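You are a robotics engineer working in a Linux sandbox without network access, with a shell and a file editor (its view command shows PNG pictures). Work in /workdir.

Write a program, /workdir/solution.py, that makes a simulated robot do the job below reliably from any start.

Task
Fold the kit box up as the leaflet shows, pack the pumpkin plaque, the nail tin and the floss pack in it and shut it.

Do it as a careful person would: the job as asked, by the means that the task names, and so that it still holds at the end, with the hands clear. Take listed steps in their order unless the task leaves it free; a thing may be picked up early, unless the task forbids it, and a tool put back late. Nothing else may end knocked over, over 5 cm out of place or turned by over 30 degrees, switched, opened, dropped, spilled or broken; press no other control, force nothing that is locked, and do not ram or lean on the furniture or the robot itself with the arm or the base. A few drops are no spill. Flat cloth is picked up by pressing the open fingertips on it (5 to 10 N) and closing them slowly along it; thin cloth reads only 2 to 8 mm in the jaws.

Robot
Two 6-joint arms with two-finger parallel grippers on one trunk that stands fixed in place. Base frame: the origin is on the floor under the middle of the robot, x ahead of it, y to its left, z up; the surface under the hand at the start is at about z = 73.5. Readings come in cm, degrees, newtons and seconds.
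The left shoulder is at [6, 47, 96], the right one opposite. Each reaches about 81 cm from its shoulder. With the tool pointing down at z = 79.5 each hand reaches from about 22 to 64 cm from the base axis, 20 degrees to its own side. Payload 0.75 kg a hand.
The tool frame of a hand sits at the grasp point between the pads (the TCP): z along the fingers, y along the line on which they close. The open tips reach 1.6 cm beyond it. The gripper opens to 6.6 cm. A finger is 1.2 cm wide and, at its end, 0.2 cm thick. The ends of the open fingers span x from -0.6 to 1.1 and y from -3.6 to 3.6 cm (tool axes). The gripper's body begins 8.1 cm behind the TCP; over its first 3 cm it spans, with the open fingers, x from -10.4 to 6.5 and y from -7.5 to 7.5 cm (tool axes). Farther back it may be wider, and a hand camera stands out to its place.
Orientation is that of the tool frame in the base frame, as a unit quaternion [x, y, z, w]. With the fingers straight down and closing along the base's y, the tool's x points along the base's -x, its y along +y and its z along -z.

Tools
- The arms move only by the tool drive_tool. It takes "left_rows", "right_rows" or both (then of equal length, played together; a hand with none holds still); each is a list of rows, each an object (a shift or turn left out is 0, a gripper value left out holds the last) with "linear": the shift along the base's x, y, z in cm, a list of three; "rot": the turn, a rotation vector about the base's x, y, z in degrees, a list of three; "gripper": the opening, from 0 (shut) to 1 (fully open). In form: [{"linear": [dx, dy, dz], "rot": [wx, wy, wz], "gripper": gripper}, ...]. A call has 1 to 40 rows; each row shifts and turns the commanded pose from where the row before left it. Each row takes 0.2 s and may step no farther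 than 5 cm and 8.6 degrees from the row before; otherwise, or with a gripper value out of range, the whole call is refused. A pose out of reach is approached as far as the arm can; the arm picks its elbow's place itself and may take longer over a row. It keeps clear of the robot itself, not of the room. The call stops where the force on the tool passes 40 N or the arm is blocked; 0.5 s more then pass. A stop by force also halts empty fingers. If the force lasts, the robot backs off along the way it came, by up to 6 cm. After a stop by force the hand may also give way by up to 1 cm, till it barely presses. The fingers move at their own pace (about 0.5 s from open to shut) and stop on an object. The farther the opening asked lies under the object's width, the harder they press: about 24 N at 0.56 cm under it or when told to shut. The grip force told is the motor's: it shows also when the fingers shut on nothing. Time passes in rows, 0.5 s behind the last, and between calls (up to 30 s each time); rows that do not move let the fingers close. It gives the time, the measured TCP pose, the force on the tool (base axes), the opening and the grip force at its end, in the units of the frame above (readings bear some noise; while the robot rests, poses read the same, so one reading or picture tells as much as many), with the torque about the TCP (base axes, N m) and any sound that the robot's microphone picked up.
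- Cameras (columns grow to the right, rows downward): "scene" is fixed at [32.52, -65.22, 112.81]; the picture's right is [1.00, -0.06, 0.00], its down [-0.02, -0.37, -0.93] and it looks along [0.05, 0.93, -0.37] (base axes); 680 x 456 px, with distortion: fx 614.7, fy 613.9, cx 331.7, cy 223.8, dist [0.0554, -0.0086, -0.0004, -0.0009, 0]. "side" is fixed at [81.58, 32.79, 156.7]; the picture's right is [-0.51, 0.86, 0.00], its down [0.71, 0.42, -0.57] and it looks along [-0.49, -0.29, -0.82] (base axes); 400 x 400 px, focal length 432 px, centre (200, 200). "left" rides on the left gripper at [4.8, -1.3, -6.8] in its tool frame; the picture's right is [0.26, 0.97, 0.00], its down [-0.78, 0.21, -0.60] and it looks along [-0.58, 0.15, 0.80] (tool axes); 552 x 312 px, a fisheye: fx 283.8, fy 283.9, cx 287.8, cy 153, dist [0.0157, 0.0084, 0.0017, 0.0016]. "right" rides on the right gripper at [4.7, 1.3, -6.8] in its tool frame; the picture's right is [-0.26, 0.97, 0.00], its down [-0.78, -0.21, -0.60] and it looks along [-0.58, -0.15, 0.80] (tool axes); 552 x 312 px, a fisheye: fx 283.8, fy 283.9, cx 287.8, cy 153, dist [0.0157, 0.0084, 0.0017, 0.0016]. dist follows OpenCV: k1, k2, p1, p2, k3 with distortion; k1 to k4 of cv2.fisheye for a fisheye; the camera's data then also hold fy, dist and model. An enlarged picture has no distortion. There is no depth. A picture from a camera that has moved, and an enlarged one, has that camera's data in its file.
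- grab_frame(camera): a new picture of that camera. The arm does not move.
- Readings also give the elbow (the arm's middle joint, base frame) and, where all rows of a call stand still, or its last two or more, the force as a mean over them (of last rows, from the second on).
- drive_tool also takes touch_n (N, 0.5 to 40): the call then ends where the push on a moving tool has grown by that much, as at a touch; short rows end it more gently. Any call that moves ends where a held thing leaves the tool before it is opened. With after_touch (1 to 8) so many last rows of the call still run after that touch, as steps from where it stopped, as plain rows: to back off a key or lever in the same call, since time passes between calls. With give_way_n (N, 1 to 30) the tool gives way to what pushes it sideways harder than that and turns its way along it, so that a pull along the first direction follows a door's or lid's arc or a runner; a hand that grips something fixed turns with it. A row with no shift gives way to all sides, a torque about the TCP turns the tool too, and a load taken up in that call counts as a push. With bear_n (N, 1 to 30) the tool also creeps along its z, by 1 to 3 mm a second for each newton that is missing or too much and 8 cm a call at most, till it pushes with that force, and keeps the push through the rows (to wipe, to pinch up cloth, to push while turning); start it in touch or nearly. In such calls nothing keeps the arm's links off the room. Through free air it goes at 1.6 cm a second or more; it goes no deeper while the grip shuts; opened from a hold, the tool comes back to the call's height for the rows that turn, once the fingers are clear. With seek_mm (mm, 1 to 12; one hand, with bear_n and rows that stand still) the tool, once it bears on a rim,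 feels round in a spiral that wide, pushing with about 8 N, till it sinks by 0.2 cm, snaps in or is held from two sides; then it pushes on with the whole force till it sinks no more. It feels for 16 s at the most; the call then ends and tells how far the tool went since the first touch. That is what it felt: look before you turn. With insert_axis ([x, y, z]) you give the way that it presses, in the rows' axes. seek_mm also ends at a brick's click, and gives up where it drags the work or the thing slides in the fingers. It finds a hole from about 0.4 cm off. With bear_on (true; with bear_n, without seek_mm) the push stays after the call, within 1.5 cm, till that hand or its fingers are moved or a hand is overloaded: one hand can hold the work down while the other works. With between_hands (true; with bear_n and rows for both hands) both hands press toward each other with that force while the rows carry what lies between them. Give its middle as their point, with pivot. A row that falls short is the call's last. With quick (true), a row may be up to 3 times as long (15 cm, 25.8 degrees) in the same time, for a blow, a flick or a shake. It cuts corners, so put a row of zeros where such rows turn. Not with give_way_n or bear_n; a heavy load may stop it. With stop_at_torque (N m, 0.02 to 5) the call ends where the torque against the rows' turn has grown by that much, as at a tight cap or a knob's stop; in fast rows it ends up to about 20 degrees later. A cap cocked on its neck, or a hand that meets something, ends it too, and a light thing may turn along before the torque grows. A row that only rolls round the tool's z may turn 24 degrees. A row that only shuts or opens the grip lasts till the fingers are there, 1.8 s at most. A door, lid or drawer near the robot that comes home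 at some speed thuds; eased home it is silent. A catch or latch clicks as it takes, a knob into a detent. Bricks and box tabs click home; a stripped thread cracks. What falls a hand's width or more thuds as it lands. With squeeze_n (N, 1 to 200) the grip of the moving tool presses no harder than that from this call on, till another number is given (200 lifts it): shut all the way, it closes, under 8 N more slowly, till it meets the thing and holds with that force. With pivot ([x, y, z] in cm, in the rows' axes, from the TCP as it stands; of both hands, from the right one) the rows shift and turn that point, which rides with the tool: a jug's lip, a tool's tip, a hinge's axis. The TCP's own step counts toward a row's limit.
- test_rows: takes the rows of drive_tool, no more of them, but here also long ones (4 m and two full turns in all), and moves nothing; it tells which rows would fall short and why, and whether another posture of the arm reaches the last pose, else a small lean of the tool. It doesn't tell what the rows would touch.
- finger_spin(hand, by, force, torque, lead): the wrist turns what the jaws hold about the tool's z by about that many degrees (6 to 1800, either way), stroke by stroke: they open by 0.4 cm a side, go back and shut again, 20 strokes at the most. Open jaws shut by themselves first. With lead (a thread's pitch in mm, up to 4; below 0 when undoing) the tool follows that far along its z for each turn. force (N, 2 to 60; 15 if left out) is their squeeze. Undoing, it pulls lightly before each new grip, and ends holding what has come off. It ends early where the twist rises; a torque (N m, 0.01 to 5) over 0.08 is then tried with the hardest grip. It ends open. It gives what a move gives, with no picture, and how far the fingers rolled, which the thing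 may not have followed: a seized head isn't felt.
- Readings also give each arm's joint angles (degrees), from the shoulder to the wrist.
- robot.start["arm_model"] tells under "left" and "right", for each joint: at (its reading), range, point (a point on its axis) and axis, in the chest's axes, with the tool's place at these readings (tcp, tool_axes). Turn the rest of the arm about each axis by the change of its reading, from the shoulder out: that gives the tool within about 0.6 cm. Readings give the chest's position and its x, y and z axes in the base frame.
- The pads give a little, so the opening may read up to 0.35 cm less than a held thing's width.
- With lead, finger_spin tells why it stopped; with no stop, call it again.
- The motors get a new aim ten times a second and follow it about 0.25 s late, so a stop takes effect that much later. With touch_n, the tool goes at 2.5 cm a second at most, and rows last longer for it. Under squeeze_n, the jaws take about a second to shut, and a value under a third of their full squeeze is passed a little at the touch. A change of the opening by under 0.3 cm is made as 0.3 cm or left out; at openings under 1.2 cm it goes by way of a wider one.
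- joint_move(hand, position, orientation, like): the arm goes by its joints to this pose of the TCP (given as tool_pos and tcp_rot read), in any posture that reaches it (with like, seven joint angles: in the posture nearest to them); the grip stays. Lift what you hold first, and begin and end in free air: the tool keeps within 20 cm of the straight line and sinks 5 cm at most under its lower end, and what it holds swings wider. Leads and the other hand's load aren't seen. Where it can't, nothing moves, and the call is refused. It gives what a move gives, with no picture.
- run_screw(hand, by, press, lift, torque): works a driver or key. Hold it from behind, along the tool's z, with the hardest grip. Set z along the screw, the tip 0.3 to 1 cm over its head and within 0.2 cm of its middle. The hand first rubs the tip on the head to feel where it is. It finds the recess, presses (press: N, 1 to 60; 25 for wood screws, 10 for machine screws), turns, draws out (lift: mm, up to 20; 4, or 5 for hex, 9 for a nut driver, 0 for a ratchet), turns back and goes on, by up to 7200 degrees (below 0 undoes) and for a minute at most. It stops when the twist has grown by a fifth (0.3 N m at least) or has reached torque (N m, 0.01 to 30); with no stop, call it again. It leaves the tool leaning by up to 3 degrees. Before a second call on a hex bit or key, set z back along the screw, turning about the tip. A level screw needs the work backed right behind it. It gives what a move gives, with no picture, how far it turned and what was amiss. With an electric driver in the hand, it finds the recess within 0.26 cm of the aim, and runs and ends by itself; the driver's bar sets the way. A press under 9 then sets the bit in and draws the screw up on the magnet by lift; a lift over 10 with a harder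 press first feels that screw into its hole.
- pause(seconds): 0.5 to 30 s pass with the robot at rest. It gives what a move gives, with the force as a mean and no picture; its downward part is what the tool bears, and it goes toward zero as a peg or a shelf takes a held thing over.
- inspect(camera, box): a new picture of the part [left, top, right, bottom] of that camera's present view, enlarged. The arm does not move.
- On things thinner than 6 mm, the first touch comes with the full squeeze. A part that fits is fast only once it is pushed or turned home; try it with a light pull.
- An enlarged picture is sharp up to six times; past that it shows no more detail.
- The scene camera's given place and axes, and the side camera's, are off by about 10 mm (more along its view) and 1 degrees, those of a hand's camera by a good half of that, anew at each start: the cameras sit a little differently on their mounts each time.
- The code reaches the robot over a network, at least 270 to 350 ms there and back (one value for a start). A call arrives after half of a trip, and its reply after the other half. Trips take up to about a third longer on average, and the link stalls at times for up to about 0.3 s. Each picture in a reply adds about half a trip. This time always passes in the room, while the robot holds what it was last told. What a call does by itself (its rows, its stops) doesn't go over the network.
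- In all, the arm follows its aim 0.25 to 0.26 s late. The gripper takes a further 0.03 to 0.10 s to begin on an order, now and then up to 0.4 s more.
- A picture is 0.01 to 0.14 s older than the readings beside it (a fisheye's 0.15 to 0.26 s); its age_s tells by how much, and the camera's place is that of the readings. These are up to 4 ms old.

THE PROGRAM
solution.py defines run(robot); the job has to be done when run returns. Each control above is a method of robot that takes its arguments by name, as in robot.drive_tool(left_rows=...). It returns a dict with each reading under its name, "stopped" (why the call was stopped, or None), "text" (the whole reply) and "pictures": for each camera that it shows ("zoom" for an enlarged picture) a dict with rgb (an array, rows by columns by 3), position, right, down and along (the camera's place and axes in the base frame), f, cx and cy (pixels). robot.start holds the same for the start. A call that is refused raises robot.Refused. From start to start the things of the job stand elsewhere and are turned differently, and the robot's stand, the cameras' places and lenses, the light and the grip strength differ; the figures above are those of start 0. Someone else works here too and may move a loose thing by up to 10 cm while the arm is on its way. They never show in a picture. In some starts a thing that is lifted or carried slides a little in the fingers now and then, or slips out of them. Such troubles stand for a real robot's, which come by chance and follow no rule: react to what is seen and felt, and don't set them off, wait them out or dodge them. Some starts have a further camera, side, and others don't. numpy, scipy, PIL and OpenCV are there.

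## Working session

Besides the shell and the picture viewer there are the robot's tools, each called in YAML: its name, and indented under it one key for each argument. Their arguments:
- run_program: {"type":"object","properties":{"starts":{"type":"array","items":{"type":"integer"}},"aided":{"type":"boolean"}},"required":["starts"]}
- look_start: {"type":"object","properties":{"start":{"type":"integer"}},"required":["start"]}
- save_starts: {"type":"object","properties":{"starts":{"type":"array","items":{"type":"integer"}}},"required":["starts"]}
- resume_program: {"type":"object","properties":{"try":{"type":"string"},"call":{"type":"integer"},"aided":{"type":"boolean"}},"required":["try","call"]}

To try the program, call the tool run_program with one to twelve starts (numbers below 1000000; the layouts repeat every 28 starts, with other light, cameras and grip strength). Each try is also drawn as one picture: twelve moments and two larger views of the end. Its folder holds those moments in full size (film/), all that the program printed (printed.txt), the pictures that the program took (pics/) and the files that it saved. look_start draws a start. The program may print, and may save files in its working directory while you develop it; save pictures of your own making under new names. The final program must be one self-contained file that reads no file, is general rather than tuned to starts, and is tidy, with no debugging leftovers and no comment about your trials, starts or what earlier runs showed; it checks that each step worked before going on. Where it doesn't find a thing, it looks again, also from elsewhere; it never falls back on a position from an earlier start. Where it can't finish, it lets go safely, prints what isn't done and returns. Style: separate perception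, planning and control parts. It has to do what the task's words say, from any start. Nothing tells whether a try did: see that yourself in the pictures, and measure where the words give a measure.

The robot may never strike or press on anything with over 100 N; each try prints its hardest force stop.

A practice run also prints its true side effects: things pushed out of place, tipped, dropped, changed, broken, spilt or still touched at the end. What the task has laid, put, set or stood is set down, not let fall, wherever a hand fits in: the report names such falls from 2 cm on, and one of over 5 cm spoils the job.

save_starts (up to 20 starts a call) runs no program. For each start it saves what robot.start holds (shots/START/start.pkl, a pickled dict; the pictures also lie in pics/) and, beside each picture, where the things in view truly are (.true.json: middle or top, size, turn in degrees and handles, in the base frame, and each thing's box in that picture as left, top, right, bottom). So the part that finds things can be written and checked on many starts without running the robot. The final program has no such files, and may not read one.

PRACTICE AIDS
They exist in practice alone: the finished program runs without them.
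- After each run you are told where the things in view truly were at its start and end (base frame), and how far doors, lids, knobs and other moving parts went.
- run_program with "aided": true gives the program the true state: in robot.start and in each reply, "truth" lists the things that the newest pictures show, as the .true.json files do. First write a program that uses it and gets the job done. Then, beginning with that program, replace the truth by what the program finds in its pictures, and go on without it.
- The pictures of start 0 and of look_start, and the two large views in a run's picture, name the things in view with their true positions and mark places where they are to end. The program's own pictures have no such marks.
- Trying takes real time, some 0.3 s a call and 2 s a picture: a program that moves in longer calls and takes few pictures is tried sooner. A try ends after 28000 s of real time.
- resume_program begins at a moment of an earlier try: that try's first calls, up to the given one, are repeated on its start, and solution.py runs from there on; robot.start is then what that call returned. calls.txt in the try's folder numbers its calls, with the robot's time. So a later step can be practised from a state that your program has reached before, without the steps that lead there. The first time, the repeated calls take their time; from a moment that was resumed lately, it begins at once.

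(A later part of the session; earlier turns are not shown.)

View /workdir/pics/m.png

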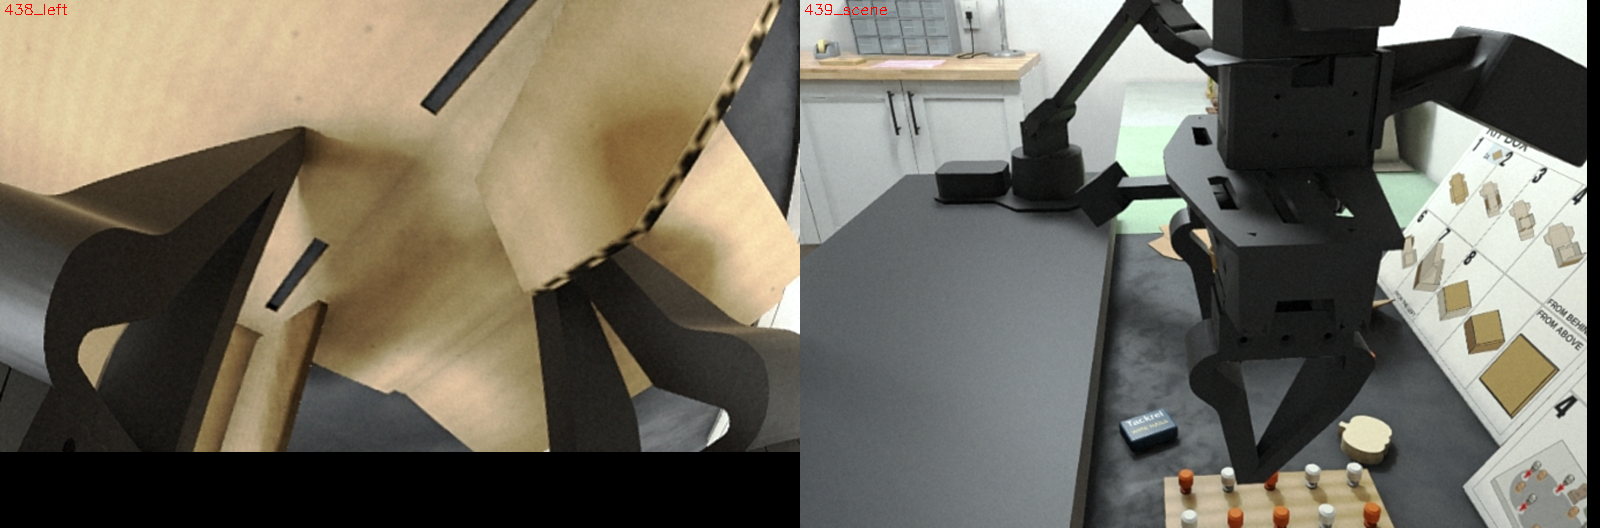

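```bash
cd /workdir && wc -l src/*.py && cat src/a_geom.py src/b_model.py src/b_robot.py src/c_view.py
```

```text
    94 src/a_geom.py
   112 src/b_model.py
   106 src/b_robot.py
   127 src/c_view.py
   172 src/d_fit.py
    83 src/d_h_room.py
    59 src/d_items.py
    88 src/e_calib.py
   196 src/f_strokes.py
   217 src/f_strokes2.py
   216 src/g_plan.py
   151 src/h_ctrl.py
   212 src/i_crew.py
   129 src/j_look.py
   280 src/k_job.py
  2242 total
"""Fold the kit box up, pack the pumpkin plaque, the nail tin and the floss pack in it, and shut it.

Lengths are in cm, angles in degrees, forces in N. The parts, in order: geometry, perception, planning,
control, and the job that ties them together.
"""
import contextlib
import copy
import itertools
import re
from collections import namedtuple

import cv2
import numpy as np
from numpy.linalg import inv, norm
from scipy import ndimage
from scipy.spatial import KDTree
from scipy.spatial.transform import Rotation

# ================================================================ geometry
X, Y, Z = np.eye(3)
TABLE = 73.5


def cos(degrees):
    return np.cos(np.radians(degrees))


def sin(degrees):
    return np.sin(np.radians(degrees))


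def heading(y, x):
    return np.degrees(np.arctan2(y, x))


def unit(vectors):
    return vectors / (norm(vectors, axis=-1, keepdims=True) + 1e-12)


def turn(axis, degrees):
    vectors = np.asarray(axis, float) * np.radians(degrees)[..., None]
    return Rotation.from_rotvec(vectors.reshape(-1, 3)).as_matrix().reshape(vectors.shape + (3,))


def rotvec(matrix):
    return Rotation.from_matrix(matrix).as_rotvec(degrees=True)


def frame(rotation=np.eye(3), origin=(0, 0, 0)):
    pose = np.zeros(np.broadcast_shapes(rotation.shape[:-2], np.shape(origin)[:-1]) + (4, 4))
    pose[..., :3, :3], pose[..., :3, 3], pose[..., 3, 3] = rotation, origin, 1
    return pose


def apply(pose, points):
    return np.einsum('...ij,...j->...i', pose[..., :3, :3], np.asarray(points, float)) + pose[..., :3, 3]


def twist(six):
    """The frame given by a shift and a rotation vector."""
    return frame(turn(six[3:], 1.0), six[:3])


def untwist(pose):
    return np.r_[pose[:3, 3], rotvec(pose[:3, :3])]


def about(point, axis, degrees):
    rotation = turn(axis, degrees)
    return frame(rotation, point - rotation @ point)


def shifted(pose, shift):
    return frame(origin=shift) @ pose


def lying(place, height=TABLE):
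    """The level frame at a place (x, y, yaw)."""
    x, y, yaw = np.moveaxis(np.asarray(place, float), -1, 0)
    return frame(turn(Z, yaw), np.stack([x, y, 0 * x + height], -1))


def place_of(pose):
    return np.array([pose[0, 3], pose[1, 3], heading(pose[1, 0], pose[0, 0])])


def grid(*ranges):
    return np.stack(np.meshgrid(*ranges, indexing='ij'), -1).astype(float)


def block_distance(pose, half, points):
    """Signed distance of the points from a cuboid of these half sizes that hangs from the origin of a frame."""
    beyond = np.abs(apply(inv(pose), points) + half[2] * Z) - half
    return norm(np.maximum(beyond, 0), axis=-1) + np.minimum(beyond.max(-1), 0)


# ---------------------------------------------------------------- the kit box
# Box frame: origin in the middle of the base, at half the card's thickness; y points to the lid.
HALF_CARD = 0.15
BOX_LEVEL = TABLE + HALF_CARD


class Panel:
    """A stiff piece of the blank; hinge, outward direction and outline are given for the flat blank."""

    def __init__(self, parent, hinge, outward, outline):
        self.parent = parent
        self.hinge, self.outward = np.r_[hinge, 0.0], np.r_[outward, 0.0]
        self.axis = np.cross(self.outward, Z)
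        corners = np.array(outline, float)
        self.corners = corners if cv2.contourArea(corners.astype(np.float32), True) > 0 else corners[::-1]
        self.outline = np.c_[self.corners, np.zeros(len(corners))]
        self.depth = np.max((corners - hinge) @ outward)
        self.frame = frame(np.column_stack([-self.outward, np.cross(Z, -self.outward), Z]), self.hinge)

    def holds(self, xy):
        a, b = self.corners, np.roll(self.corners, -1, 0)
        x, y = xy[:, :1], xy[:, 1:2]
        crossing = a[:, 0] + (y - a[:, 1]) * (b[:, 0] - a[:, 0]) / (b[:, 1] - a[:, 1] + 1e-12)
        return (((a[:, 1] > y) != (b[:, 1] > y)) & (x < crossing)).sum(1) % 2 == 1


def mirrored(half):
    return half + [(-x, y) for x, y in half[::-1]]


def make_panels():
    panels = {
        'base': Panel(None, (0, 0), (1, 0), mirrored([(7.65, -7.65), (7.65, 7.65)])),
        'front': Panel('base', (0, -7.65), (0, -1), mirrored([(7.8, -7.65), (7.8, -12.96)])),
        'top': Panel('front', (0, -12.96), (0, -1), mirrored([(7.35, -12.96), (7.33, -13.64)])),
        'inner': Panel('top', (0, -13.64), (0, -1), mirrored(
            [(7.33, -13.64), (7.08, -18.62), (5.99, -18.62), (5.7, -18.9), (2.7, -18.9), (2.4, -18.62)])),
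        'back': Panel('base', (0, 7.65), (0, 1), mirrored([(7.67, 7.65), (7.67, 12.95)])),
        'lid': Panel('back', (0, 12.95), (0, 1), mirrored([(7.28, 12.95), (7.28, 27.2)])),
        'flap': Panel('lid', (0, 27.2), (0, 1), mirrored([(6.72, 27.2), (5.6, 31.62)])),
    }
    panels['inner'].depth = 4.98
    side = [(7.65, -7.35), (12.97, -7.35), (12.97, 7.35), (7.65, 7.35)]
    ear = [(8.0, 7.35), (12.78, 7.35), (12.78, 11.2), (11.8, 13.21), (8.0, 13.21)]
    wing = [(7.28, 13.44), (8.12, 13.62), (8.96, 14.15), (9.93, 15.18), (10.88, 16.62), (11.73, 18.32),
            (11.73, 24.75), (7.28, 26.48)]
    for name, s in (('left', -1), ('right', 1)):
        panels[name + ' side'] = Panel('base', (7.65 * s, 0), (s, 0), np.multiply(side, (s, 1)))
        panels[name + ' wing'] = Panel('lid', (7.14 * s, 21.5), (s, 0), np.multiply(wing, (s, 1)))
        for end, t in (('front', -1), ('back', 1)):
            panels[f'{name} {end} ear'] = Panel(
                name + ' side', (12.8 * s, 7.35 * t), (0, t), np.multiply(ear, (s, t)))
    return panels


PANELS = make_panels()
HINGES = list(PANELS)[1:]
SIDES, EARS, WINGS = ([name for name in PANELS if name.endswith(kind)] for kind in ('side', 'ear', 'wing'))
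FRONT_EARS, BACK_EARS = EARS[::2], EARS[1::2]
SLOTS = [Panel('base', (0, 0), (1, 0), [(2.36 * s, -7.23), (6.04 * s, -7.23), (6.04 * s, -6.77), (2.36 * s, -6.77)])
         for s in (-1, 1)]
FLAT = dict.fromkeys(HINGES, 0.0)


def panel_frames(angles):
    """For each panel, the frame that takes its flat coordinates to the box frame."""
    frames = {'base': np.eye(4)}
    rotations = turn([PANELS[name].axis for name in HINGES], np.array([angles[name] for name in HINGES]))
    for name, rotation in zip(HINGES, rotations):
        panel = PANELS[name]
        frames[name] = frames[panel.parent] @ frame(rotation, panel.hinge - rotation @ panel.hinge)
    return frames


def panel_outlines(angles):
    return [apply(pose, PANELS[name].outline) for name, pose in panel_frames(angles).items()]


def moved_by(*hinges):
    """Numbers of the panels that turn with these hinges."""
    names = list(hinges)
    for name, panel in PANELS.items():
        if panel.parent in names:
            names.append(name)
    return [list(PANELS).index(name) for name in names]


def make_borders(spacing=0.4):
    """Points along the panels' borders: panel number, flat position, outward normal, and whether it is a cut."""
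    parts = []
    for owner, corners in list(enumerate(p.corners for p in PANELS.values())) + [(0, s.corners[::-1]) for s in SLOTS]:
        for a, b in zip(corners, np.roll(corners, -1, 0)):
            count = int(norm(b - a) / spacing)
            xy = a + np.outer((np.arange(count) + 0.5) / max(count, 1), b - a)
            normal = unit(np.array([b[1] - a[1], a[0] - b[0], 0]))
            beyond = xy + 0.12 * normal[:2]
            cut = ~np.any([p.holds(beyond) for p in PANELS.values()], 0) | np.any([s.holds(beyond) for s in SLOTS], 0)
            parts.append((np.full(count, owner), np.c_[xy, np.zeros(count)], np.tile(normal, (count, 1)), cut))
    return [np.concatenate(column) for column in zip(*parts)]


BORDER_OWNER, BORDER_POINT, BORDER_NORMAL, BORDER_CUT = make_borders()


def border_frames(frames):
    return np.array(list(frames.values()))[BORDER_OWNER]


def border_points(angles):
    return apply(border_frames(panel_frames(angles)), BORDER_POINT)


# ---------------------------------------------------------------- the arms
# A hand's pose is that of the frame between the fingers' ends, with the tool's axes.
SIGN = {'left': -1, 'right': 1}
UPPER_ARM, UPPER_BEND, FOREARM, WRIST_TO_TCP = 30.59, 11.23, 30.0, 20.0
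BEAM_EDGE, BEAM_TOP, BEAM_BOTTOM, FOOT_RADIUS = 17.0, 82.5, 77.5, 11.0
ENDS = frame(origin=(0.36, 0, 1.41))
OPEN = 6.6


def shoulder(side):
    return np.array([6.0, -47.0 * SIGN[side], 96.0])


def links(side, q):
    """Axes of the six joints, a point on each, and the hand's pose."""
    s, top, q = SIGN[side], shoulder(side), np.moveaxis(q, -1, 0)
    swing = turn(Z, s * q[0])
    forearm = swing @ turn(Y, q[1] + q[2])
    rolled = forearm @ turn(Z, s * q[3])
    hand = rolled @ turn(Y, q[4]) @ turn(Z, s * q[5])
    elbow = top + (swing @ turn(Y, q[1] + UPPER_BEND))[..., 2] * UPPER_ARM
    wrist = elbow + forearm[..., 2] * FOREARM
    axes = [s * Z, swing[..., 1], swing[..., 1], s * forearm[..., 2], rolled[..., 1], s * hand[..., 2]]
    return axes, [top, top, elbow, wrist, wrist, wrist], frame(hand, wrist + hand[..., 2] * WRIST_TO_TCP) @ ENDS


def joint_angles(side, hand):
    """The joints for a pose of the hand; beyond reach, those of the stretched arm."""
    s = SIGN[side]
    x, y, z = np.moveaxis(apply(hand @ inv(ENDS), -WRIST_TO_TCP * Z) - shoulder(side), -1, 0)
    span, swing, slant = np.sqrt(x * x + y * y + z * z), heading(y, x), heading(np.hypot(x, y), z)
    rise, drop = (np.degrees(np.arccos(np.clip((a * a + span * span - b * b) / (2 * a * span), -1, 1)))
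                  for a, b in ((UPPER_ARM, FOREARM), (FOREARM, UPPER_ARM)))
    rest = turn(Y, -slant - drop) @ turn(Z, -swing) @ hand[..., :3, :3]
    roll, spin = heading(rest[..., 1, 2], rest[..., 0, 2]), heading(rest[..., 2, 1], -rest[..., 2, 0])
    bend = np.degrees(np.arccos(np.clip(rest[..., 2, 2], -1, 1)))
    return np.stack([s * swing, slant - rise - UPPER_BEND, rise + drop + UPPER_BEND, s * roll, bend, s * spin], -1)


def within_ranges(side, q):
    """These joint angles, brought within their ranges by tilting the hand about its end."""
    low, high = np.array([(-173, -102, 14, -173, -103, -173), (173, 68.8, 176, 173, 124.5, 173)])
    goal = links(side, q)[2][:3, 3]
    for _ in range(4 * np.any((q < low) | (q > high))):
        q = np.clip(q, low, high)
        axes, points, hand = links(side, q)
        levers = np.cross(axes, hand[:3, 3] - points) * ((q > low) & (q < high))[:, None]
        q = q + np.degrees(levers @ np.linalg.solve(levers.T @ levers + 20 * np.eye(3), goal - hand[:3, 3]))
    return np.clip(q, low, high)


def sag(q, shoulder_give, elbow_give):
    """How far the arm's weight bends its joints, from what they give with the arm stretched out."""
    forearm = sin(q[..., 1] + q[..., 2])
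    whole = (UPPER_ARM * sin(q[..., 1] + UPPER_BEND) + FOREARM * forearm) / 50
    return np.stack([shoulder_give * whole, elbow_give * forearm], -1) @ np.eye(6)[1:3]


def downward(yaw=0.0, lean=0.0, toward=0.0):
    """The hand's axes: fingers down and closing along y turned by yaw, then leant, the wrist toward that heading."""
    return turn(turn(Z, toward)[..., 1], lean) @ turn(Z, yaw) @ np.diag([-1.0, 1, -1])


def both_sides(balls):
    return np.array([(x, s * y, z, radius) for x, y, z, radius in balls for s in ((-1, 1) if y else (1,))])


def hand_balls(opening):
    """Balls (x, y, z, radius) that hold the hand's outermost parts."""
    y = opening / 2
    return both_sides([(0, y + 0.2, -0.4, 0.4), (0, y + 0.8, -2, 0.8), (-0.3, y + 1.4, -4.5, 1.4),
                       (-0.4, y + 2.1, -8, 2.2), (0, 5.8, -11.4, 2.0), (-8.8, 0, -12, 2.6), (4.6, 0.7, -9.4, 2.2),
                       (0, 0, -15, 4.2), (0, 0, -21.4, 4.5)])


GUARDED_BALLS = both_sides([(-0.2, 3.2, -2.7, 2.5), (-0.2, 3.3, -7.0, 3.8), (-0.3, 4.3, -10.3, 4.3),
                            (-9.4, 1.1, -12.1, 3.2), (-6.0, 0, -13.0, 3.0), (4.6, 1.1, -9.4, 2.4),
                            (2.9, 0, -13.2, 3.4)])


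def leeway(side, q, least_bend):
    """About how many cm the arm is from its joints' ends, its singular poses and the room kept round the robot."""
    centres = apply(links(side, q)[2][..., None, :, :], GUARDED_BALLS[:, :3])
    ahead, above = centres[..., 0] - BEAM_EDGE, centres[..., 2] - BEAM_TOP
    beam = np.hypot(np.maximum(ahead, 0), np.maximum(above, 0)) + np.minimum(np.maximum(ahead, above), 0)
    foot = norm((centres - shoulder(side))[..., :2], axis=-1) - FOOT_RADIUS
    joints = np.minimum(q - (-170, -100, 26, -160, least_bend, -170), (170, 68, 172, 160, 122, 170) - q) / 4
    return np.minimum(joints.min(-1), (np.minimum(beam, foot) - GUARDED_BALLS[:, 3]).min(-1) - 0.6)


def finger_hull(sign, opening):
    depth = np.linspace(0, 8.5, 7)[:, None]
    edges = [((-0.5, 0, 0), (-0.36, 0.06, -1)), ((0.5, 0, 0), (0.25, 0.06, -1)),
             ((-0.5, 0.2, 0), (-0.36, 0.5, -1)), ((0.5, 0.2, 0), (0.25, 0.5, -1))]
    return (np.vstack([start + depth * way for start, way in edges]) + Y * opening / 2) * (1, sign, 1)


def finger_outline():
    """Points on the open fingers' outline near their ends, as the hand's camera sees it, and its direction there."""
    depth, across = np.linspace(0.3, 2.5, 8)[:, None], np.linspace(-0.3, 0.3, 4)[:, None]
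    far, near = np.array([-0.35, 0.095, -1]), np.array([0.197, 0.45, -1])
    points = np.vstack([depth * far - 0.485 * X, across * X, depth * near + (0.485, 0.2, 0)]) + 3.26 * Y
    ways = np.vstack([0 * depth - far, 0 * across + X, 0 * depth + near])
    return np.vstack([points, points * (1, -1, 1)]), np.vstack([ways, ways * (-1, 1, -1)])


# ================================================================ perception
MAT_GREY = 90.0


class View:
    """A hand camera's picture. told is the camera's pose as the robot tells it, camera the best guess of it."""

    def __init__(self, picture, opening=OPEN):
        self.rgb, self.opening = np.asarray(picture['rgb'], np.float32), opening
        self.told = frame(np.column_stack([picture[k] for k in ('right', 'down', 'along')]), picture['position'])
        self.camera = self.told
        self.focal = np.array([picture['f'], picture.get('fy', picture['f'])])
        self.centre = np.array([picture['cx'], picture['cy']])
        self.terms = np.r_[np.array(picture['dist'], float)[3::-1], 1]
        self.size = np.array(self.rgb.shape[1::-1])
        self.fingers = self.hidden = np.zeros(self.rgb.shape[:2], bool)

    def seen_from(self, camera):
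        """A view that stands for the same camera at another pose."""
        view = copy.copy(self)
        view.camera, view.hidden = camera, self.fingers
        return view

    def pixels(self, points):
        """Where the fisheye shows these points (camera coordinates)."""
        x, y, z = np.moveaxis(points, -1, 0)
        r = np.hypot(x, y) + 1e-9
        t = np.minimum(np.arctan2(r, z), 1.5)
        return points[..., :2] * (t * np.polyval(self.terms, t * t) / r)[..., None] * self.focal + self.centre

    def sees(self, pixels, margin=3):
        inside = np.all((pixels >= margin) & (pixels <= self.size - 1 - margin), -1)
        u, v = np.moveaxis(np.clip(pixels, 0, self.size - 1).round().astype(int), -1, 0)
        return inside & ~self.hidden[v, u]

    def sample(self, pixels):
        if pixels.size == 0:
            return np.zeros(pixels.shape[:-1] + (3,), np.float32)
        return cv2.remap(self.rgb, pixels.astype(np.float32), None, cv2.INTER_LINEAR, borderMode=cv2.BORDER_REPLICATE)

    def points_at(self, height):
        """For each pixel, the point of this height that it looks at; far off where it looks upward."""
        plane = (grid(*map(np.arange, self.size)).transpose(1, 0, 2) - self.centre) / self.focal
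        t = np.linspace(0, 1.5, 100)
        t = np.interp(norm(plane, axis=-1, keepdims=True), t * np.polyval(self.terms, t * t), t)
        rays = np.dstack([unit(plane) * np.sin(t), np.cos(t)]) @ self.camera[:3, :3].T
        return self.camera[:3, 3] + rays * (self.camera[2, 3] - height) / np.maximum(-rays[..., 2:], 0.01)

    def hide_fingers(self, lens, opening, margin):
        mask = np.zeros(self.rgb.shape[:2], np.uint8)
        for sign in (-1, 1):
            hull = cv2.convexHull(self.pixels(apply(inv(lens), finger_hull(sign, opening))).round().astype(np.int32))
            cv2.fillPoly(mask, [hull], 1)
            cv2.polylines(mask, [hull], True, 1, 2 * margin)
        self.fingers = self.hidden = mask > 0

    def hide_beam(self):
        behind = np.minimum(self.points_at(BEAM_TOP)[..., 0], self.points_at(BEAM_BOTTOM)[..., 0]) < BEAM_EDGE + 0.5
        self.hidden = self.fingers | behind

    def balance(self):
        """Take the light's colour and strength out, so that the dark mat shows as MAT_GREY."""
        shown = self.rgb[~self.hidden]
        grey = shown[(shown.max(1) < 140) & (np.ptp(shown, axis=1) < 0.28 * shown.max(1))]
        if len(grey) > 2000:
            self.rgb = self.rgb * (MAT_GREY / np.median(grey, 0))


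class Chart:
    """A square grid on a level plane, round the origin of a frame. A picture shows on it as if all lay flat."""

    def __init__(self, pose, half, cell):
        self.pose, self.half, self.cell = pose, half, cell
        self.ticks = np.arange(-half, half + cell / 2, cell)

    def colours(self, view):
        points = grid(self.ticks, self.ticks, [0])[:, :, 0]
        pixels = view.pixels(apply(inv(view.camera) @ self.pose, points))
        return view.sample(pixels), view.sees(pixels)

    def cells(self, view, points):
        """The grid coordinates at which the view shows these points (in the chart's frame)."""
        eye = apply(inv(self.pose), view.camera[:3, 3])
        scale = eye[2] / np.maximum(eye[2] - points[..., 2:], 0.1 * eye[2])
        return (eye[:2] + (points[..., :2] - eye[:2]) * scale + self.half) / self.cell

    def shadow(self, view, polygons):
        """The cells in which the view shows these polygons."""
        mask = np.zeros((len(self.ticks),) * 2, np.uint8)
        for polygon in polygons:
            cv2.fillPoly(mask, [(16 * self.cells(view, polygon)[:, ::-1]).round().astype(np.int32)], 1, shift=4)
        return mask.astype(np.float32)


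def best_match(views, pose, polygons, votes_for, half, cell, reach, yaws, pull=0.0, ring=0.0):
    """The pose near the given one at which the polygons cover most votes in the views.

    Votes in a ring round the polygons count against a pose, and pull draws the match toward the given pose.
    """
    wide, narrow = Chart(pose, half + reach, cell), Chart(pose, half, cell)
    votes = [np.float32(seen * votes_for(rgb)) for rgb, seen in map(wide.colours, views)]
    shifts = grid(*[np.arange(-reach, reach + cell / 2, cell)] * 2, [0])[:, :, 0]
    disc = cv2.getStructuringElement(cv2.MORPH_ELLIPSE, (2 * round(ring / cell) + 1,) * 2)
    best = (-np.inf, pose)
    for yaw in yaws:
        shadows = [narrow.shadow(view, [polygon @ turn(Z, yaw).T for polygon in polygons]) for view in views]
        score = sum(cv2.matchTemplate(vote, 2 * shadow - cv2.dilate(shadow, disc), cv2.TM_CCORR)
                    for vote, shadow in zip(votes, shadows))
        score = score * cell ** 2 - pull * (norm(shifts, axis=-1) + abs(yaw) / 5)
        at = np.unravel_index(score.argmax(), score.shape)
        best = max(best, (score[at], pose @ frame(turn(Z, yaw), shifts[at])), key=lambda match: match[0])
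    return best[1]


def warmth(rgb):
    """About 0 for grey, white and green, 0.1 to 0.25 for the card, more for orange."""
    return (rgb[..., 0] - rgb[..., 2]) / (rgb.sum(-1) + 40)


def is_card(rgb):
    return (warmth(rgb) > 0.06) & (rgb[..., 0] > 1.02 * rgb[..., 1]) & (rgb[..., 0] < 1.7 * rgb[..., 1])


def card_votes(rgb):
    return 2.0 * is_card(rgb) - 1
```

```bash
cd /workdir && cat src/d_fit.py src/d_h_room.py src/d_items.py src/e_calib.py
```

```text
# ---------------------------------------------------------------- the box in pictures
def first_hits(eye, points, frames):
    """For each panel, where the ray from the eye through each point meets it (1 at the point)."""
    hits = np.full((len(PANELS), len(points)), np.inf)
    for row, (name, panel) in zip(hits, PANELS.items()):
        axes, origin = frames[name][:3, :3], frames[name][:3, 3]
        start, way = (eye - origin) @ axes, (points - eye) @ axes
        t = (np.sign(start[2]) * HALF_CARD - start[2]) / (way[:, 2] + 1e-9)
        xy = start[:2] + t[:, None] * way[:, :2]
        near = np.flatnonzero((t > 0) & np.all((xy > panel.corners.min(0)) & (xy < panel.corners.max(0)), 1))
        met = near[panel.holds(xy[near])] if len(near) else near
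        row[met] = t[met]
    return hits


class Rims:
    """The card's edges that a view should show (of the panels numbered in only), as points in its picture."""

    def __init__(self, view, box, angles, only=range(len(PANELS))):
        self.view, self.frames, self.to_camera = view, panel_frames(angles), inv(view.camera) @ box
        eye = inv(self.to_camera)[:3, 3]
        index = np.flatnonzero(np.isin(BORDER_OWNER, only))
        poses, cut = border_frames(self.frames)[index], BORDER_CUT[index]
        middle, face = apply(poses, BORDER_POINT[index]), poses[:, :3, 2]
        normal = apply(poses, BORDER_NORMAL[index]) - poses[:, :3, 3]
        facing, onto = (np.sum(direction * unit(eye - middle), 1) for direction in (face, normal))
        face = face * np.sign(facing)[:, None]
        points = middle + HALF_CARD * face
        outward = np.where((onto > 0.5)[:, None], -face, normal)
        pixels, along, out = (view.pixels(apply(self.to_camera, points + 0.02 * direction))
                              for direction in (0, np.cross(face, normal), outward))
        across = unit((along - pixels) @ [[0, 1], [-1, 0]])
        across *= np.sign(np.sum((out - pixels) * across, 1))[:, None]
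        grazing = np.abs(facing) < 0.12
        shown = np.flatnonzero(view.sees(pixels) & (~grazing | cut & (onto > 0.5)))
        targets = np.vstack([points[shown], (points + 0.2 * outward)[shown]])
        hits, beside = np.split(first_hits(eye, targets, self.frames), 2, 1)
        hits[BORDER_OWNER[index[shown]], np.arange(len(shown))] = np.inf
        backed = beside.min(0, initial=np.inf) < np.inf
        keep = (hits.min(0, initial=np.inf) > 0.99) & (cut[shown] | ~backed)
        shown, backed = shown[keep], backed[keep]
        self.owner, self.points = BORDER_OWNER[index[shown]], points[shown]
        self.pixels, self.across = pixels[shown], across[shown]
        self.backed, self.either_way = backed, grazing[shown] | backed & (onto[shown] < 0.2)

    def measure(self, reach):
        """How far (pixels) from each point the picture has a fitting edge, and its contrast."""
        blur, steps = max(0.8, reach / 12), np.arange(-reach - 4, reach + 4.1, 0.5)
        pixels = self.pixels[:, None] + self.across[:, None] * steps[:, None]
        rgb = ndimage.gaussian_filter1d(self.view.sample(pixels), 2 * blur, axis=1)
        slope, inner, outer = -np.gradient(rgb, axis=1)[:, 8:-8] * 5 * blur, rgb[:, 4:-12], rgb[:, 12:-4]
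        redder = np.maximum(slope[..., 0], slope[..., 0] - slope[..., 2])
        inward = redder / (inner[..., 0] + 30) * (warmth(inner) > 0.035)
        outward = -slope[..., 0] / (outer[..., 0] + 30) * (warmth(outer) > 0.035) * self.either_way[:, None]
        contrast = np.maximum(inward, outward) * self.view.sees(pixels[:, 8:-8])
        steps, rows = steps[8:-8], np.arange(len(pixels))
        peak = (contrast >= np.roll(contrast, 1, 1)) & (contrast >= np.roll(contrast, -1, 1))
        merit = peak * np.sqrt(np.maximum(contrast, 0)) * (1 - 0.6 * (steps / (reach + 1)) ** 2)
        best = merit[:, 1:-1].argmax(1) + 1
        a, b, c = (contrast[rows, best + i] for i in (-1, 0, 1))
        return steps[best] + 0.5 * np.clip(0.5 * (a - c) / (a - 2 * b + c - 1e-9), -1, 1), b * peak[rows, best]

    def support(self):
        offset, contrast = self.measure(3)
        return np.sum(np.minimum(contrast / 0.15, 1) * np.exp(-(offset / 2.5) ** 2) - 0.35)

    def jacobian(self, hinges):
        """How far each point moves across its edge with the box's twist and with the hinges' angles."""
        local = apply(self.to_camera, self.points)
        pull = np.stack([np.sum((self.view.pixels(local + 1e-3 * way) - self.pixels) * self.across, 1) * 1e3
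                         for way in self.to_camera[:3, :3].T], 1)
        columns = [pull, np.radians(np.cross(self.points, pull))]
        for name in hinges:
            axis, point = self.frames[name][:3, :3] @ PANELS[name].axis, apply(self.frames[name], PANELS[name].hinge)
            columns.append(np.radians(np.cross(self.points - point, pull) @ axis) * np.isin(self.owner, moved_by(name)))
        return np.column_stack(columns)


Fit = namedtuple('Fit', 'box angles covariance share count')


def fit_rims(views, box, angles, box_slack, slack, reach, only=range(len(PANELS))):
    """Move the box and its hinges till the rims lie on the pictures' edges.

    box_slack and slack are the standard deviations of the box's twist and of the hinges that may move.
    """
    prior = 1 / np.r_[box_slack, list(slack.values())] ** 2
    x = np.zeros(len(prior))

    def state():
        return box @ twist(x[:6]), {**angles, **{name: angles[name] + d for name, d in zip(slack, x[6:])}}

    for reach in [r for r in (40, 30, 20, 14, 9, 6, 4, 3, 2.5) if r <= reach]:
        rims = [Rims(view, *state(), only) for view in views]
        offset, contrast = np.hstack([part.measure(reach) for part in rims])
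        jacobian, scale, step = np.vstack([part.jacobian(slack) for part in rims]), max(0.7, reach / 5), 0 * x
        for _ in range(6):
            miss = offset - jacobian @ step
            weight = np.clip(contrast / 0.15, 0, 1) * (contrast > 0.04) / (1 + (miss / scale) ** 2) / (2 * scale) ** 2
            information = jacobian.T @ (jacobian * weight[:, None]) + np.diag(prior)
            step = np.linalg.solve(information, jacobian.T @ (weight * offset) - prior * x)
        x = x + step
    found = (np.abs(miss) < 1.5) & (contrast > 0.04)
    return Fit(*state(), inv(information), found.sum() / max(len(found), 1), int(found.sum()))


class Likeness:
    """How well the views show the box at a pose, for any angles: by the card's area and by its edges."""

    def __init__(self, views, box):
        self.views, self.box, self.chart = views, box, Chart(box, 40, 0.25)
        self.votes = [seen * card_votes(rgb) for rgb, seen in map(self.chart.colours, views)]

    def __call__(self, angles, only=range(len(PANELS))):
        outlines = panel_outlines(angles)
        return sum(np.sum(votes * self.chart.shadow(view, outlines)) * self.chart.cell ** 2
                   + Rims(view, self.box, angles, only).support() for view, votes in zip(self.views, self.votes))

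    def best_angle(self, angles, hinge, low, high):
        """The angle of a hinge that fits best, and by how much it beats the clearly different ones."""
        trials = np.arange(low, high + 0.1, 2.0)
        merits = np.array([self({**angles, hinge: trial}, moved_by(hinge)) for trial in trials])
        best = merits.argmax()
        return trials[best], merits[best] - merits[np.abs(trials - trials[best]) > 11].max(initial=-np.inf)


def find_blank(views):
    """The flat blank's rough pose, anywhere in front of the robot."""
    return best_match(views, lying((38, 14, 0), BOX_LEVEL), panel_outlines(FLAT), card_votes, 36, 1.0, 24,
                      range(-180, 180, 5), ring=2)


def locate_box(views, guess, angles, reach, sweep):
    """The box's pose to half a centimetre or so, within reach and sweep of the guess."""
    outlines = panel_outlines(angles)
    if reach > 4:
        guess = best_match(views, guess, outlines, card_votes, 40, 1.0, reach, np.arange(-sweep, sweep + 1, 3), 0.3)
        reach, sweep = 3, 6
    return best_match(views, guess, outlines, card_votes, 40, 0.5, reach, np.arange(-sweep, sweep + 1, 1.5), 0.5)


def track_box(views, guess, angles, ranges, reach=4, sweep=15):
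    """Fit the box to the views; the hinges in ranges may stand anywhere in theirs. Gives the fit and its least lead."""
    known = [n for n in range(len(PANELS)) if n not in moved_by(*ranges)]
    slack = {name: 3 for name in HINGES if angles[name] or angles.get(PANELS[name].parent) and name in EARS}
    shapes = [angles] + [{**angles, **{hinge: low + 10 for hinge, (low, _) in ranges.items()}}] * bool(ranges)
    starts = [guess] + [locate_box(views, guess, shape, reach, sweep) for shape in shapes]
    fit = max((fit_rims(views, shifted(start, HALF_CARD * Z), angles, [0.7, 0.7, 0.1, 0.25, 0.25, 2], slack, 9, known)
               for start in starts), key=lambda fit: fit.count)
    pairs = itertools.product(*[np.arange(low + 5, high, 14) for low, high in list(ranges.values())[:2]])
    shapes = [angles] + [{**angles, **dict(zip(ranges, pair))} for pair in pairs if len(pair) > 1]
    angles, leads = dict(max(shapes, key=Likeness(views, fit.box))), {}
    for _ in range(1 + (len(ranges) > 1)):
        likeness = Likeness(views, fit.box)
        for hinge, (low, high) in ranges.items():
            angles[hinge], leads[hinge] = likeness.best_angle(angles, hinge, low, high)
        fit = fit_rims(views, fit.box, angles, [0.4, 0.4, 0.1, 0.2, 0.2, 1.5], {**slack, **dict.fromkeys(ranges, 4)}, 6)
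        angles.update({hinge: fit.angles[hinge] for hinge in ranges})
    return fit._replace(box=lying(place_of(fit.box), BOX_LEVEL), angles=angles), min(leads.values(), default=np.inf)


def doubt_left(views, box, angles, hinges):
    """How ill the views would tell the box's place and the hinges' angles; about 1 for each that they tell fairly."""
    fair = np.r_[0.06, 0.06, 0.25, np.ones(len(hinges))]
    information = np.eye(len(fair)) / 100
    for view in views:
        rims = Rims(view, box, angles)
        jacobian = np.delete(rims.jacobian(hinges), [2, 3, 4], 1) * fair * np.where(rims.backed, 0.15, 0.5)[:, None]
        information += jacobian.T @ jacobian
    return np.sqrt(np.diag(inv(information))).sum()


# ---------------------------------------------------------------- what else stands on the table
TALLEST, LOW = 27.0, 5.0
LEAFLET_WIDTH, LEAFLET_LEAN = 40.0, 23.0


def is_mat(rgb, brightest=1.35):
    """The dark grey mat, or the green one beside it."""
    grey = (rgb.mean(-1) < brightest * MAT_GREY) & (np.ptp(rgb, axis=-1) < 0.2 * rgb.mean(-1))
    return grey | (rgb.mean(-1) > 0.8 * MAT_GREY) & (rgb[..., 1] > 1.06 * rgb[..., ::2].max(-1))


def is_pale(rgb):
    red, green = rgb[..., 0], rgb[..., 1]
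    return (rgb.min(-1) > 1.5 * MAT_GREY) & (green > 0.9 * red) & (green < 1.1 * red)


def large_parts(mask, least):
    """The numbered regions of a mask; those of fewer pixels are left out."""
    labels, _ = ndimage.label(mask)
    return labels * (np.bincount(labels.ravel()) > least)[labels]


def sheets_in(view):
    """Where a view shows large pale things such as the leaflet; nothing else on the table stands tall."""
    labels, mask = large_parts(is_pale(view.rgb) & ~is_card(view.rgb), 500), np.zeros(view.hidden.shape, np.uint8)
    for label in np.unique(labels)[1:]:
        cv2.fillPoly(mask, [cv2.convexHull(np.argwhere(labels == label)[:, ::-1].astype(np.int32))], 1)
    return cv2.dilate(cv2.morphologyEx(mask, cv2.MORPH_CLOSE, np.ones((31, 31))), np.ones((7, 7))) > 0


def with_leaning_leaflet(heights):
    """The heights, less the air over the leaflet, which leans back from the longest straight edge of what is tall."""
    places, tall = grid(*Room.ticks()[:2]), heights > LOW
    edge = places[tall & ndimage.binary_dilation(heights == 0) & np.all(places > (BEAM_EDGE + 4, -15), -1)]
    offsets, lines = np.arange(30, 80, 0.25), []
    for axes in turn(Z, np.arange(-40, 90, 1.0))[:, :2, :2]:
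        behind, along = (edge @ axes).T
        offset = offsets[np.sum(np.abs(behind[:, None] - offsets) < 0.6, 0).argmax()]
        foot = np.sort(np.r_[along[np.abs(behind - offset) < 0.6], np.inf])
        lines.append((max(np.split(foot, np.flatnonzero(np.diff(foot) > 5) + 1), key=len), axes, offset))
    foot, axes, offset = max(lines, key=lambda line: len(line[0]))
    if len(foot) * Room.CELL < 15:
        return heights
    behind, along = np.moveaxis(places @ axes - (offset, 0), -1, 0)
    over = np.abs(along - (foot[0] + foot[-1]) / 2) < max(LEAFLET_WIDTH - np.ptp(foot) / 2, np.ptp(foot) / 2) + 5
    return np.where(over, np.minimum(heights, np.maximum(behind / np.tan(np.radians(LEAFLET_LEAN)), LOW)), heights)


class Room:
    """Heights of the obstacles over the table, and distances from them. What has not been seen counts as tall."""
    CELL, CORNER, SHAPE = 0.5, np.array([0, -50, TABLE]), (160, 240, 64)

    def __init__(self, heights=TALLEST):
        self.heights = np.broadcast_to(heights, self.SHAPE[:2])
        x, _, z = np.ix_(*self.ticks())
        solid = np.where(x > BEAM_EDGE + 3, z - TABLE < self.heights[..., None],
                         (x <= BEAM_EDGE) & (z >= BEAM_BOTTOM) & (z <= BEAM_TOP))
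        self.field = self.CELL * (ndimage.distance_transform_edt(~solid) - ndimage.distance_transform_edt(solid))

    @classmethod
    def ticks(cls):
        return [start + cls.CELL * np.arange(count) for start, count in zip(cls.CORNER, cls.SHAPE)]

    @classmethod
    def heights_from(cls, view, known):
        """How high things may be, as the view shows the mat behind them; known are polygons that count as mat."""
        bare = cv2.morphologyEx(np.uint8(is_mat(cv2.blur(view.rgb, (3, 3)), 1.7)), cv2.MORPH_OPEN, np.ones((7, 7)))
        for polygon in known:
            corners = view.pixels(apply(inv(view.camera), np.linspace(polygon, np.roll(polygon, -1, 0), 6, axis=1)))
            corners = [corners.reshape(-1, 2).round().astype(np.int32)]
            cv2.polylines(cv2.fillPoly(bare, corners, 1), corners, True, 1, 9)
        bare = cv2.morphologyEx(bare, cv2.MORPH_CLOSE, np.ones((7, 7)))
        bare, low = (large_parts(mask & ~view.hidden, 3000) > 0 for mask in (bare > 0, ~sheets_in(view)))
        levels = np.array([0, 1, 2, 3, 4, 5, 6, 8, 10, 13, 16, 20])
        pixels = view.pixels(apply(inv(view.camera), grid(*cls.ticks()[:2], TABLE + levels)))
        u, v = np.moveaxis(np.clip(pixels, 0, view.size - 1).round().astype(int), -1, 0)
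        return np.where(view.sees(pixels) & (bare[v, u] | low[v, u] & (levels >= LOW)), levels, TALLEST).min(-1)

    def distance(self, points):
        cells = np.clip((points - self.CORNER) / self.CELL, 0, np.array(self.SHAPE) - 1).round().astype(int)
        return self.field[tuple(np.moveaxis(cells, -1, 0))]


# ---------------------------------------------------------------- the things to be packed
# An item's frame lies in its top face, with y across its narrow way.
ITEM_HEIGHT, ITEM_RADIUS = 1.6, 3.4
ITEM_TOP = TABLE + ITEM_HEIGHT


def is_ivory(rgb):
    red, green, blue = np.moveaxis(rgb, -1, 0)
    return is_pale(rgb) | (red > 1.1 * MAT_GREY) & (green > 0.9 * red) & (blue > 0.72 * red) & (blue < 0.9 * red)


def is_blue(rgb):
    return (rgb[..., 2] > 1.3 * rgb[..., 0] + 5) & (rgb[..., 1] > rgb[..., 0])


def is_orange(rgb):
    red, green, blue = np.moveaxis(rgb, -1, 0)
    return (red > 1.42 * green) & (red > 2.3 * blue) & (green > 1.1 * blue) & (red > 1.1 * MAT_GREY)


class Item:
    """An upright prism, known by its colour. slot is its place (x, y, yaw) in the box, grips a hand's yaws on it."""

    def __init__(self, name, half_outline, colour, slot, grips=(0, 90)):
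        self.name, self.colour, self.slot = name, colour, lying(slot, HALF_CARD + ITEM_HEIGHT)
        self.grips = np.add.outer((0, 180), grips).ravel()
        self.top = np.array([(x, y, 0) for x, y in mirrored(half_outline)])
        self.half = np.abs(self.top).max(0) + ITEM_HEIGHT * Z
        edges = zip(self.top, np.roll(self.top, -1, 0))
        self.faces = [self.top] + [np.array([a, b, b - ITEM_HEIGHT * Z, a - ITEM_HEIGHT * Z]) for a, b in edges]

    def votes(self, rgb):
        rivals = (is_blue(rgb) | is_orange(rgb)) & ~self.colour(rgb)
        return self.colour(rgb) - 0.6 * is_mat(rgb) - 1.0 * rivals

    def shown(self, view, pose):
        """The share of it that has its colour in the view if it stands at this pose, less that share round it."""
        chart = Chart(pose, 7, 0.2)
        (rgb, seen), shadow = chart.colours(view), chart.shadow(view, self.faces)
        ring = cv2.dilate(shadow, np.ones((13, 13))) - cv2.dilate(shadow, np.ones((5, 5)))
        return np.sum(seen * self.colour(rgb) * (shadow / shadow.sum() - 2 * ring / (np.sum(ring * seen) + 1)))

    def find(self, views, near, reach):
        """Its pose within reach of a point at its top's height; None if no view shows it."""
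        pose = best_match(views, frame(origin=near), [self.top], self.votes, 5, 0.5, reach, range(0, 180, 15), ring=1)
        views = [view for view in views if self.shown(view, pose) > 0.15]
        if not views:
            return None
        for cell, reach, yaws in ((0.2, 2.4, range(0, 360, 10)), (0.1, 0.4, range(-8, 9, 2))):
            pose = best_match(views, pose, self.faces, self.votes, 6, cell, reach, yaws, 0.01)
        return pose if max(self.shown(view, pose) for view in views) > 0.22 else None


PUMPKIN = [(0.9, -2.65), (2.2, -2.1), (2.85, -0.9), (2.85, 0.2), (2.2, 1.35), (1.2, 1.8), (0.45, 1.7), (0.4, 2.65)]
ITEMS = [Item('pumpkin plaque', PUMPKIN, is_ivory, (0, 3.3, 90), (0, 60, 90, 120)),
         Item('nail tin', [(2.8, -1.9), (2.8, 1.9)], is_blue, (-2.55, -2.7, 90)),
         Item('floss pack', [(2.9, -1.7), (2.9, 1.7)], is_orange, (2.65, -2.7, 90))]


# ---------------------------------------------------------------- the errors of an arm and its camera
Sighting = namedtuple('Sighting', 'q box weight')


class Calibration:
    """Errors of the joints' readings (6), the camera's mount (6), the arm's height (1) and its sag (2).

    The anchor ties the arm's frame to that of the other arm.
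    """
    SPREAD = np.array([0.01, 1, 1, 2.5, 2, 2] + [0.7] * 3 + [0.6] * 3 + [0.2, 0.4, 0.4])

    def __init__(self, side, told_lens, errors=np.zeros(15), anchor=np.eye(4)):
        self.side, self.told_lens, self.errors, self.anchor = side, told_lens, errors, anchor
        self.lens, self.stand = told_lens @ twist(errors[6:12]), anchor @ frame(origin=errors[12] * Z)

    def anchored(self, shift):
        return Calibration(self.side, self.told_lens, self.errors, shift @ self.anchor)

    def offsets(self, q):
        return self.errors[:6] + sag(q, *self.errors[13:])

    def hand(self, q):
        """The hand's true pose at these readings."""
        return self.stand @ links(self.side, q + self.offsets(q))[2]

    def readings(self, hand):
        q = joint_angles(self.side, inv(self.stand) @ hand)
        return q - self.offsets(q)

    def joints_of(self, view):
        return joint_angles(self.side, view.told @ inv(self.told_lens))

    def place_camera(self, view, margin=5):
        """Give the view its camera's true pose, and hide the robot in it."""
        view.camera = self.hand(self.joints_of(view)) @ self.lens
        view.hide_fingers(self.lens, view.opening, margin)
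        view.hide_beam()
        return view

    def sighting(self, view, fit):
        """The blank's pose in the camera's frame, with a matrix that weighs the errors of the camera's pose."""
        box = inv(view.camera) @ fit.box
        carry = np.stack([untwist(box @ twist(1e-4 * e) @ inv(box)) for e in np.eye(6)], 1) * 1e4
        covariance = carry @ fit.covariance[:6, :6] @ carry.T + np.diag([0.06] * 3 + [0.12] * 3) ** 2
        return Sighting(self.joints_of(view), box, np.linalg.cholesky(inv(covariance)).T)

    def finger_pixels(self, view):
        points, ways = finger_outline()
        pixels, ahead = (view.pixels(apply(inv(self.lens), p)) for p in (points, points + 0.01 * ways))
        return pixels, unit(ahead - pixels) @ [[0, -1], [1, 0]]

    def finger_edges(self, view, reach):
        """Where the picture goes from dark finger to bright ground near each point of the outline."""
        pixels, across = self.finger_pixels(view)
        steps = np.arange(-reach, reach + 0.1, 0.25)
        brightness = view.sample(pixels[:, None] + across[:, None] * steps[:, None]).mean(-1)
        return pixels + across * steps[ndimage.gaussian_filter1d(brightness, 3, order=1).argmax(1)][:, None]

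    def refined(self, sightings, box, fingers=None):
        """The calibration and the blank's pose that explain the sightings.

        fingers is a view of the open fingers against a bright ground.
        """
        def unpack(x):
            return Calibration(self.side, self.told_lens, x[:15], self.anchor), box @ lying(x[15:], 0)

        def misses(x, edges):
            trial, pose = unpack(x)
            cameras = trial.hand(np.array([s.q for s in sightings])) @ trial.lens
            parts = [s.weight @ untwist(inv(camera) @ pose @ inv(s.box)) for s, camera in zip(sightings, cameras)]
            if edges is not None:
                pixels, across = trial.finger_pixels(fingers)
                parts.append(np.sum((pixels - edges) * across, 1) / 0.7)
            return np.concatenate(parts + [x / np.r_[self.SPREAD, 5, 5, 10]])

        x = np.r_[self.errors, 0, 0, 0]
        for reach in (None, None, None) if fingers is None else (None, 14, 14, 10, 6, 4, 3):
            edges = reach and unpack(x)[0].finger_edges(fingers, reach)
            miss, step = misses(x, edges), 0 * x
            jacobian = np.stack([misses(x + 1e-4 * e, edges) - miss for e in np.eye(18)], 1) * 1e4
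            for scale in (np.inf, 8, 4, 3, 2):
                weight = 1 / (1 + ((miss + jacobian @ step) / scale) ** 2)
                weight[-18:] = 1
                step = -np.linalg.solve(jacobian.T @ (jacobian * weight[:, None]), jacobian.T @ (weight * miss))
            x = x + step
        return unpack(x)
```

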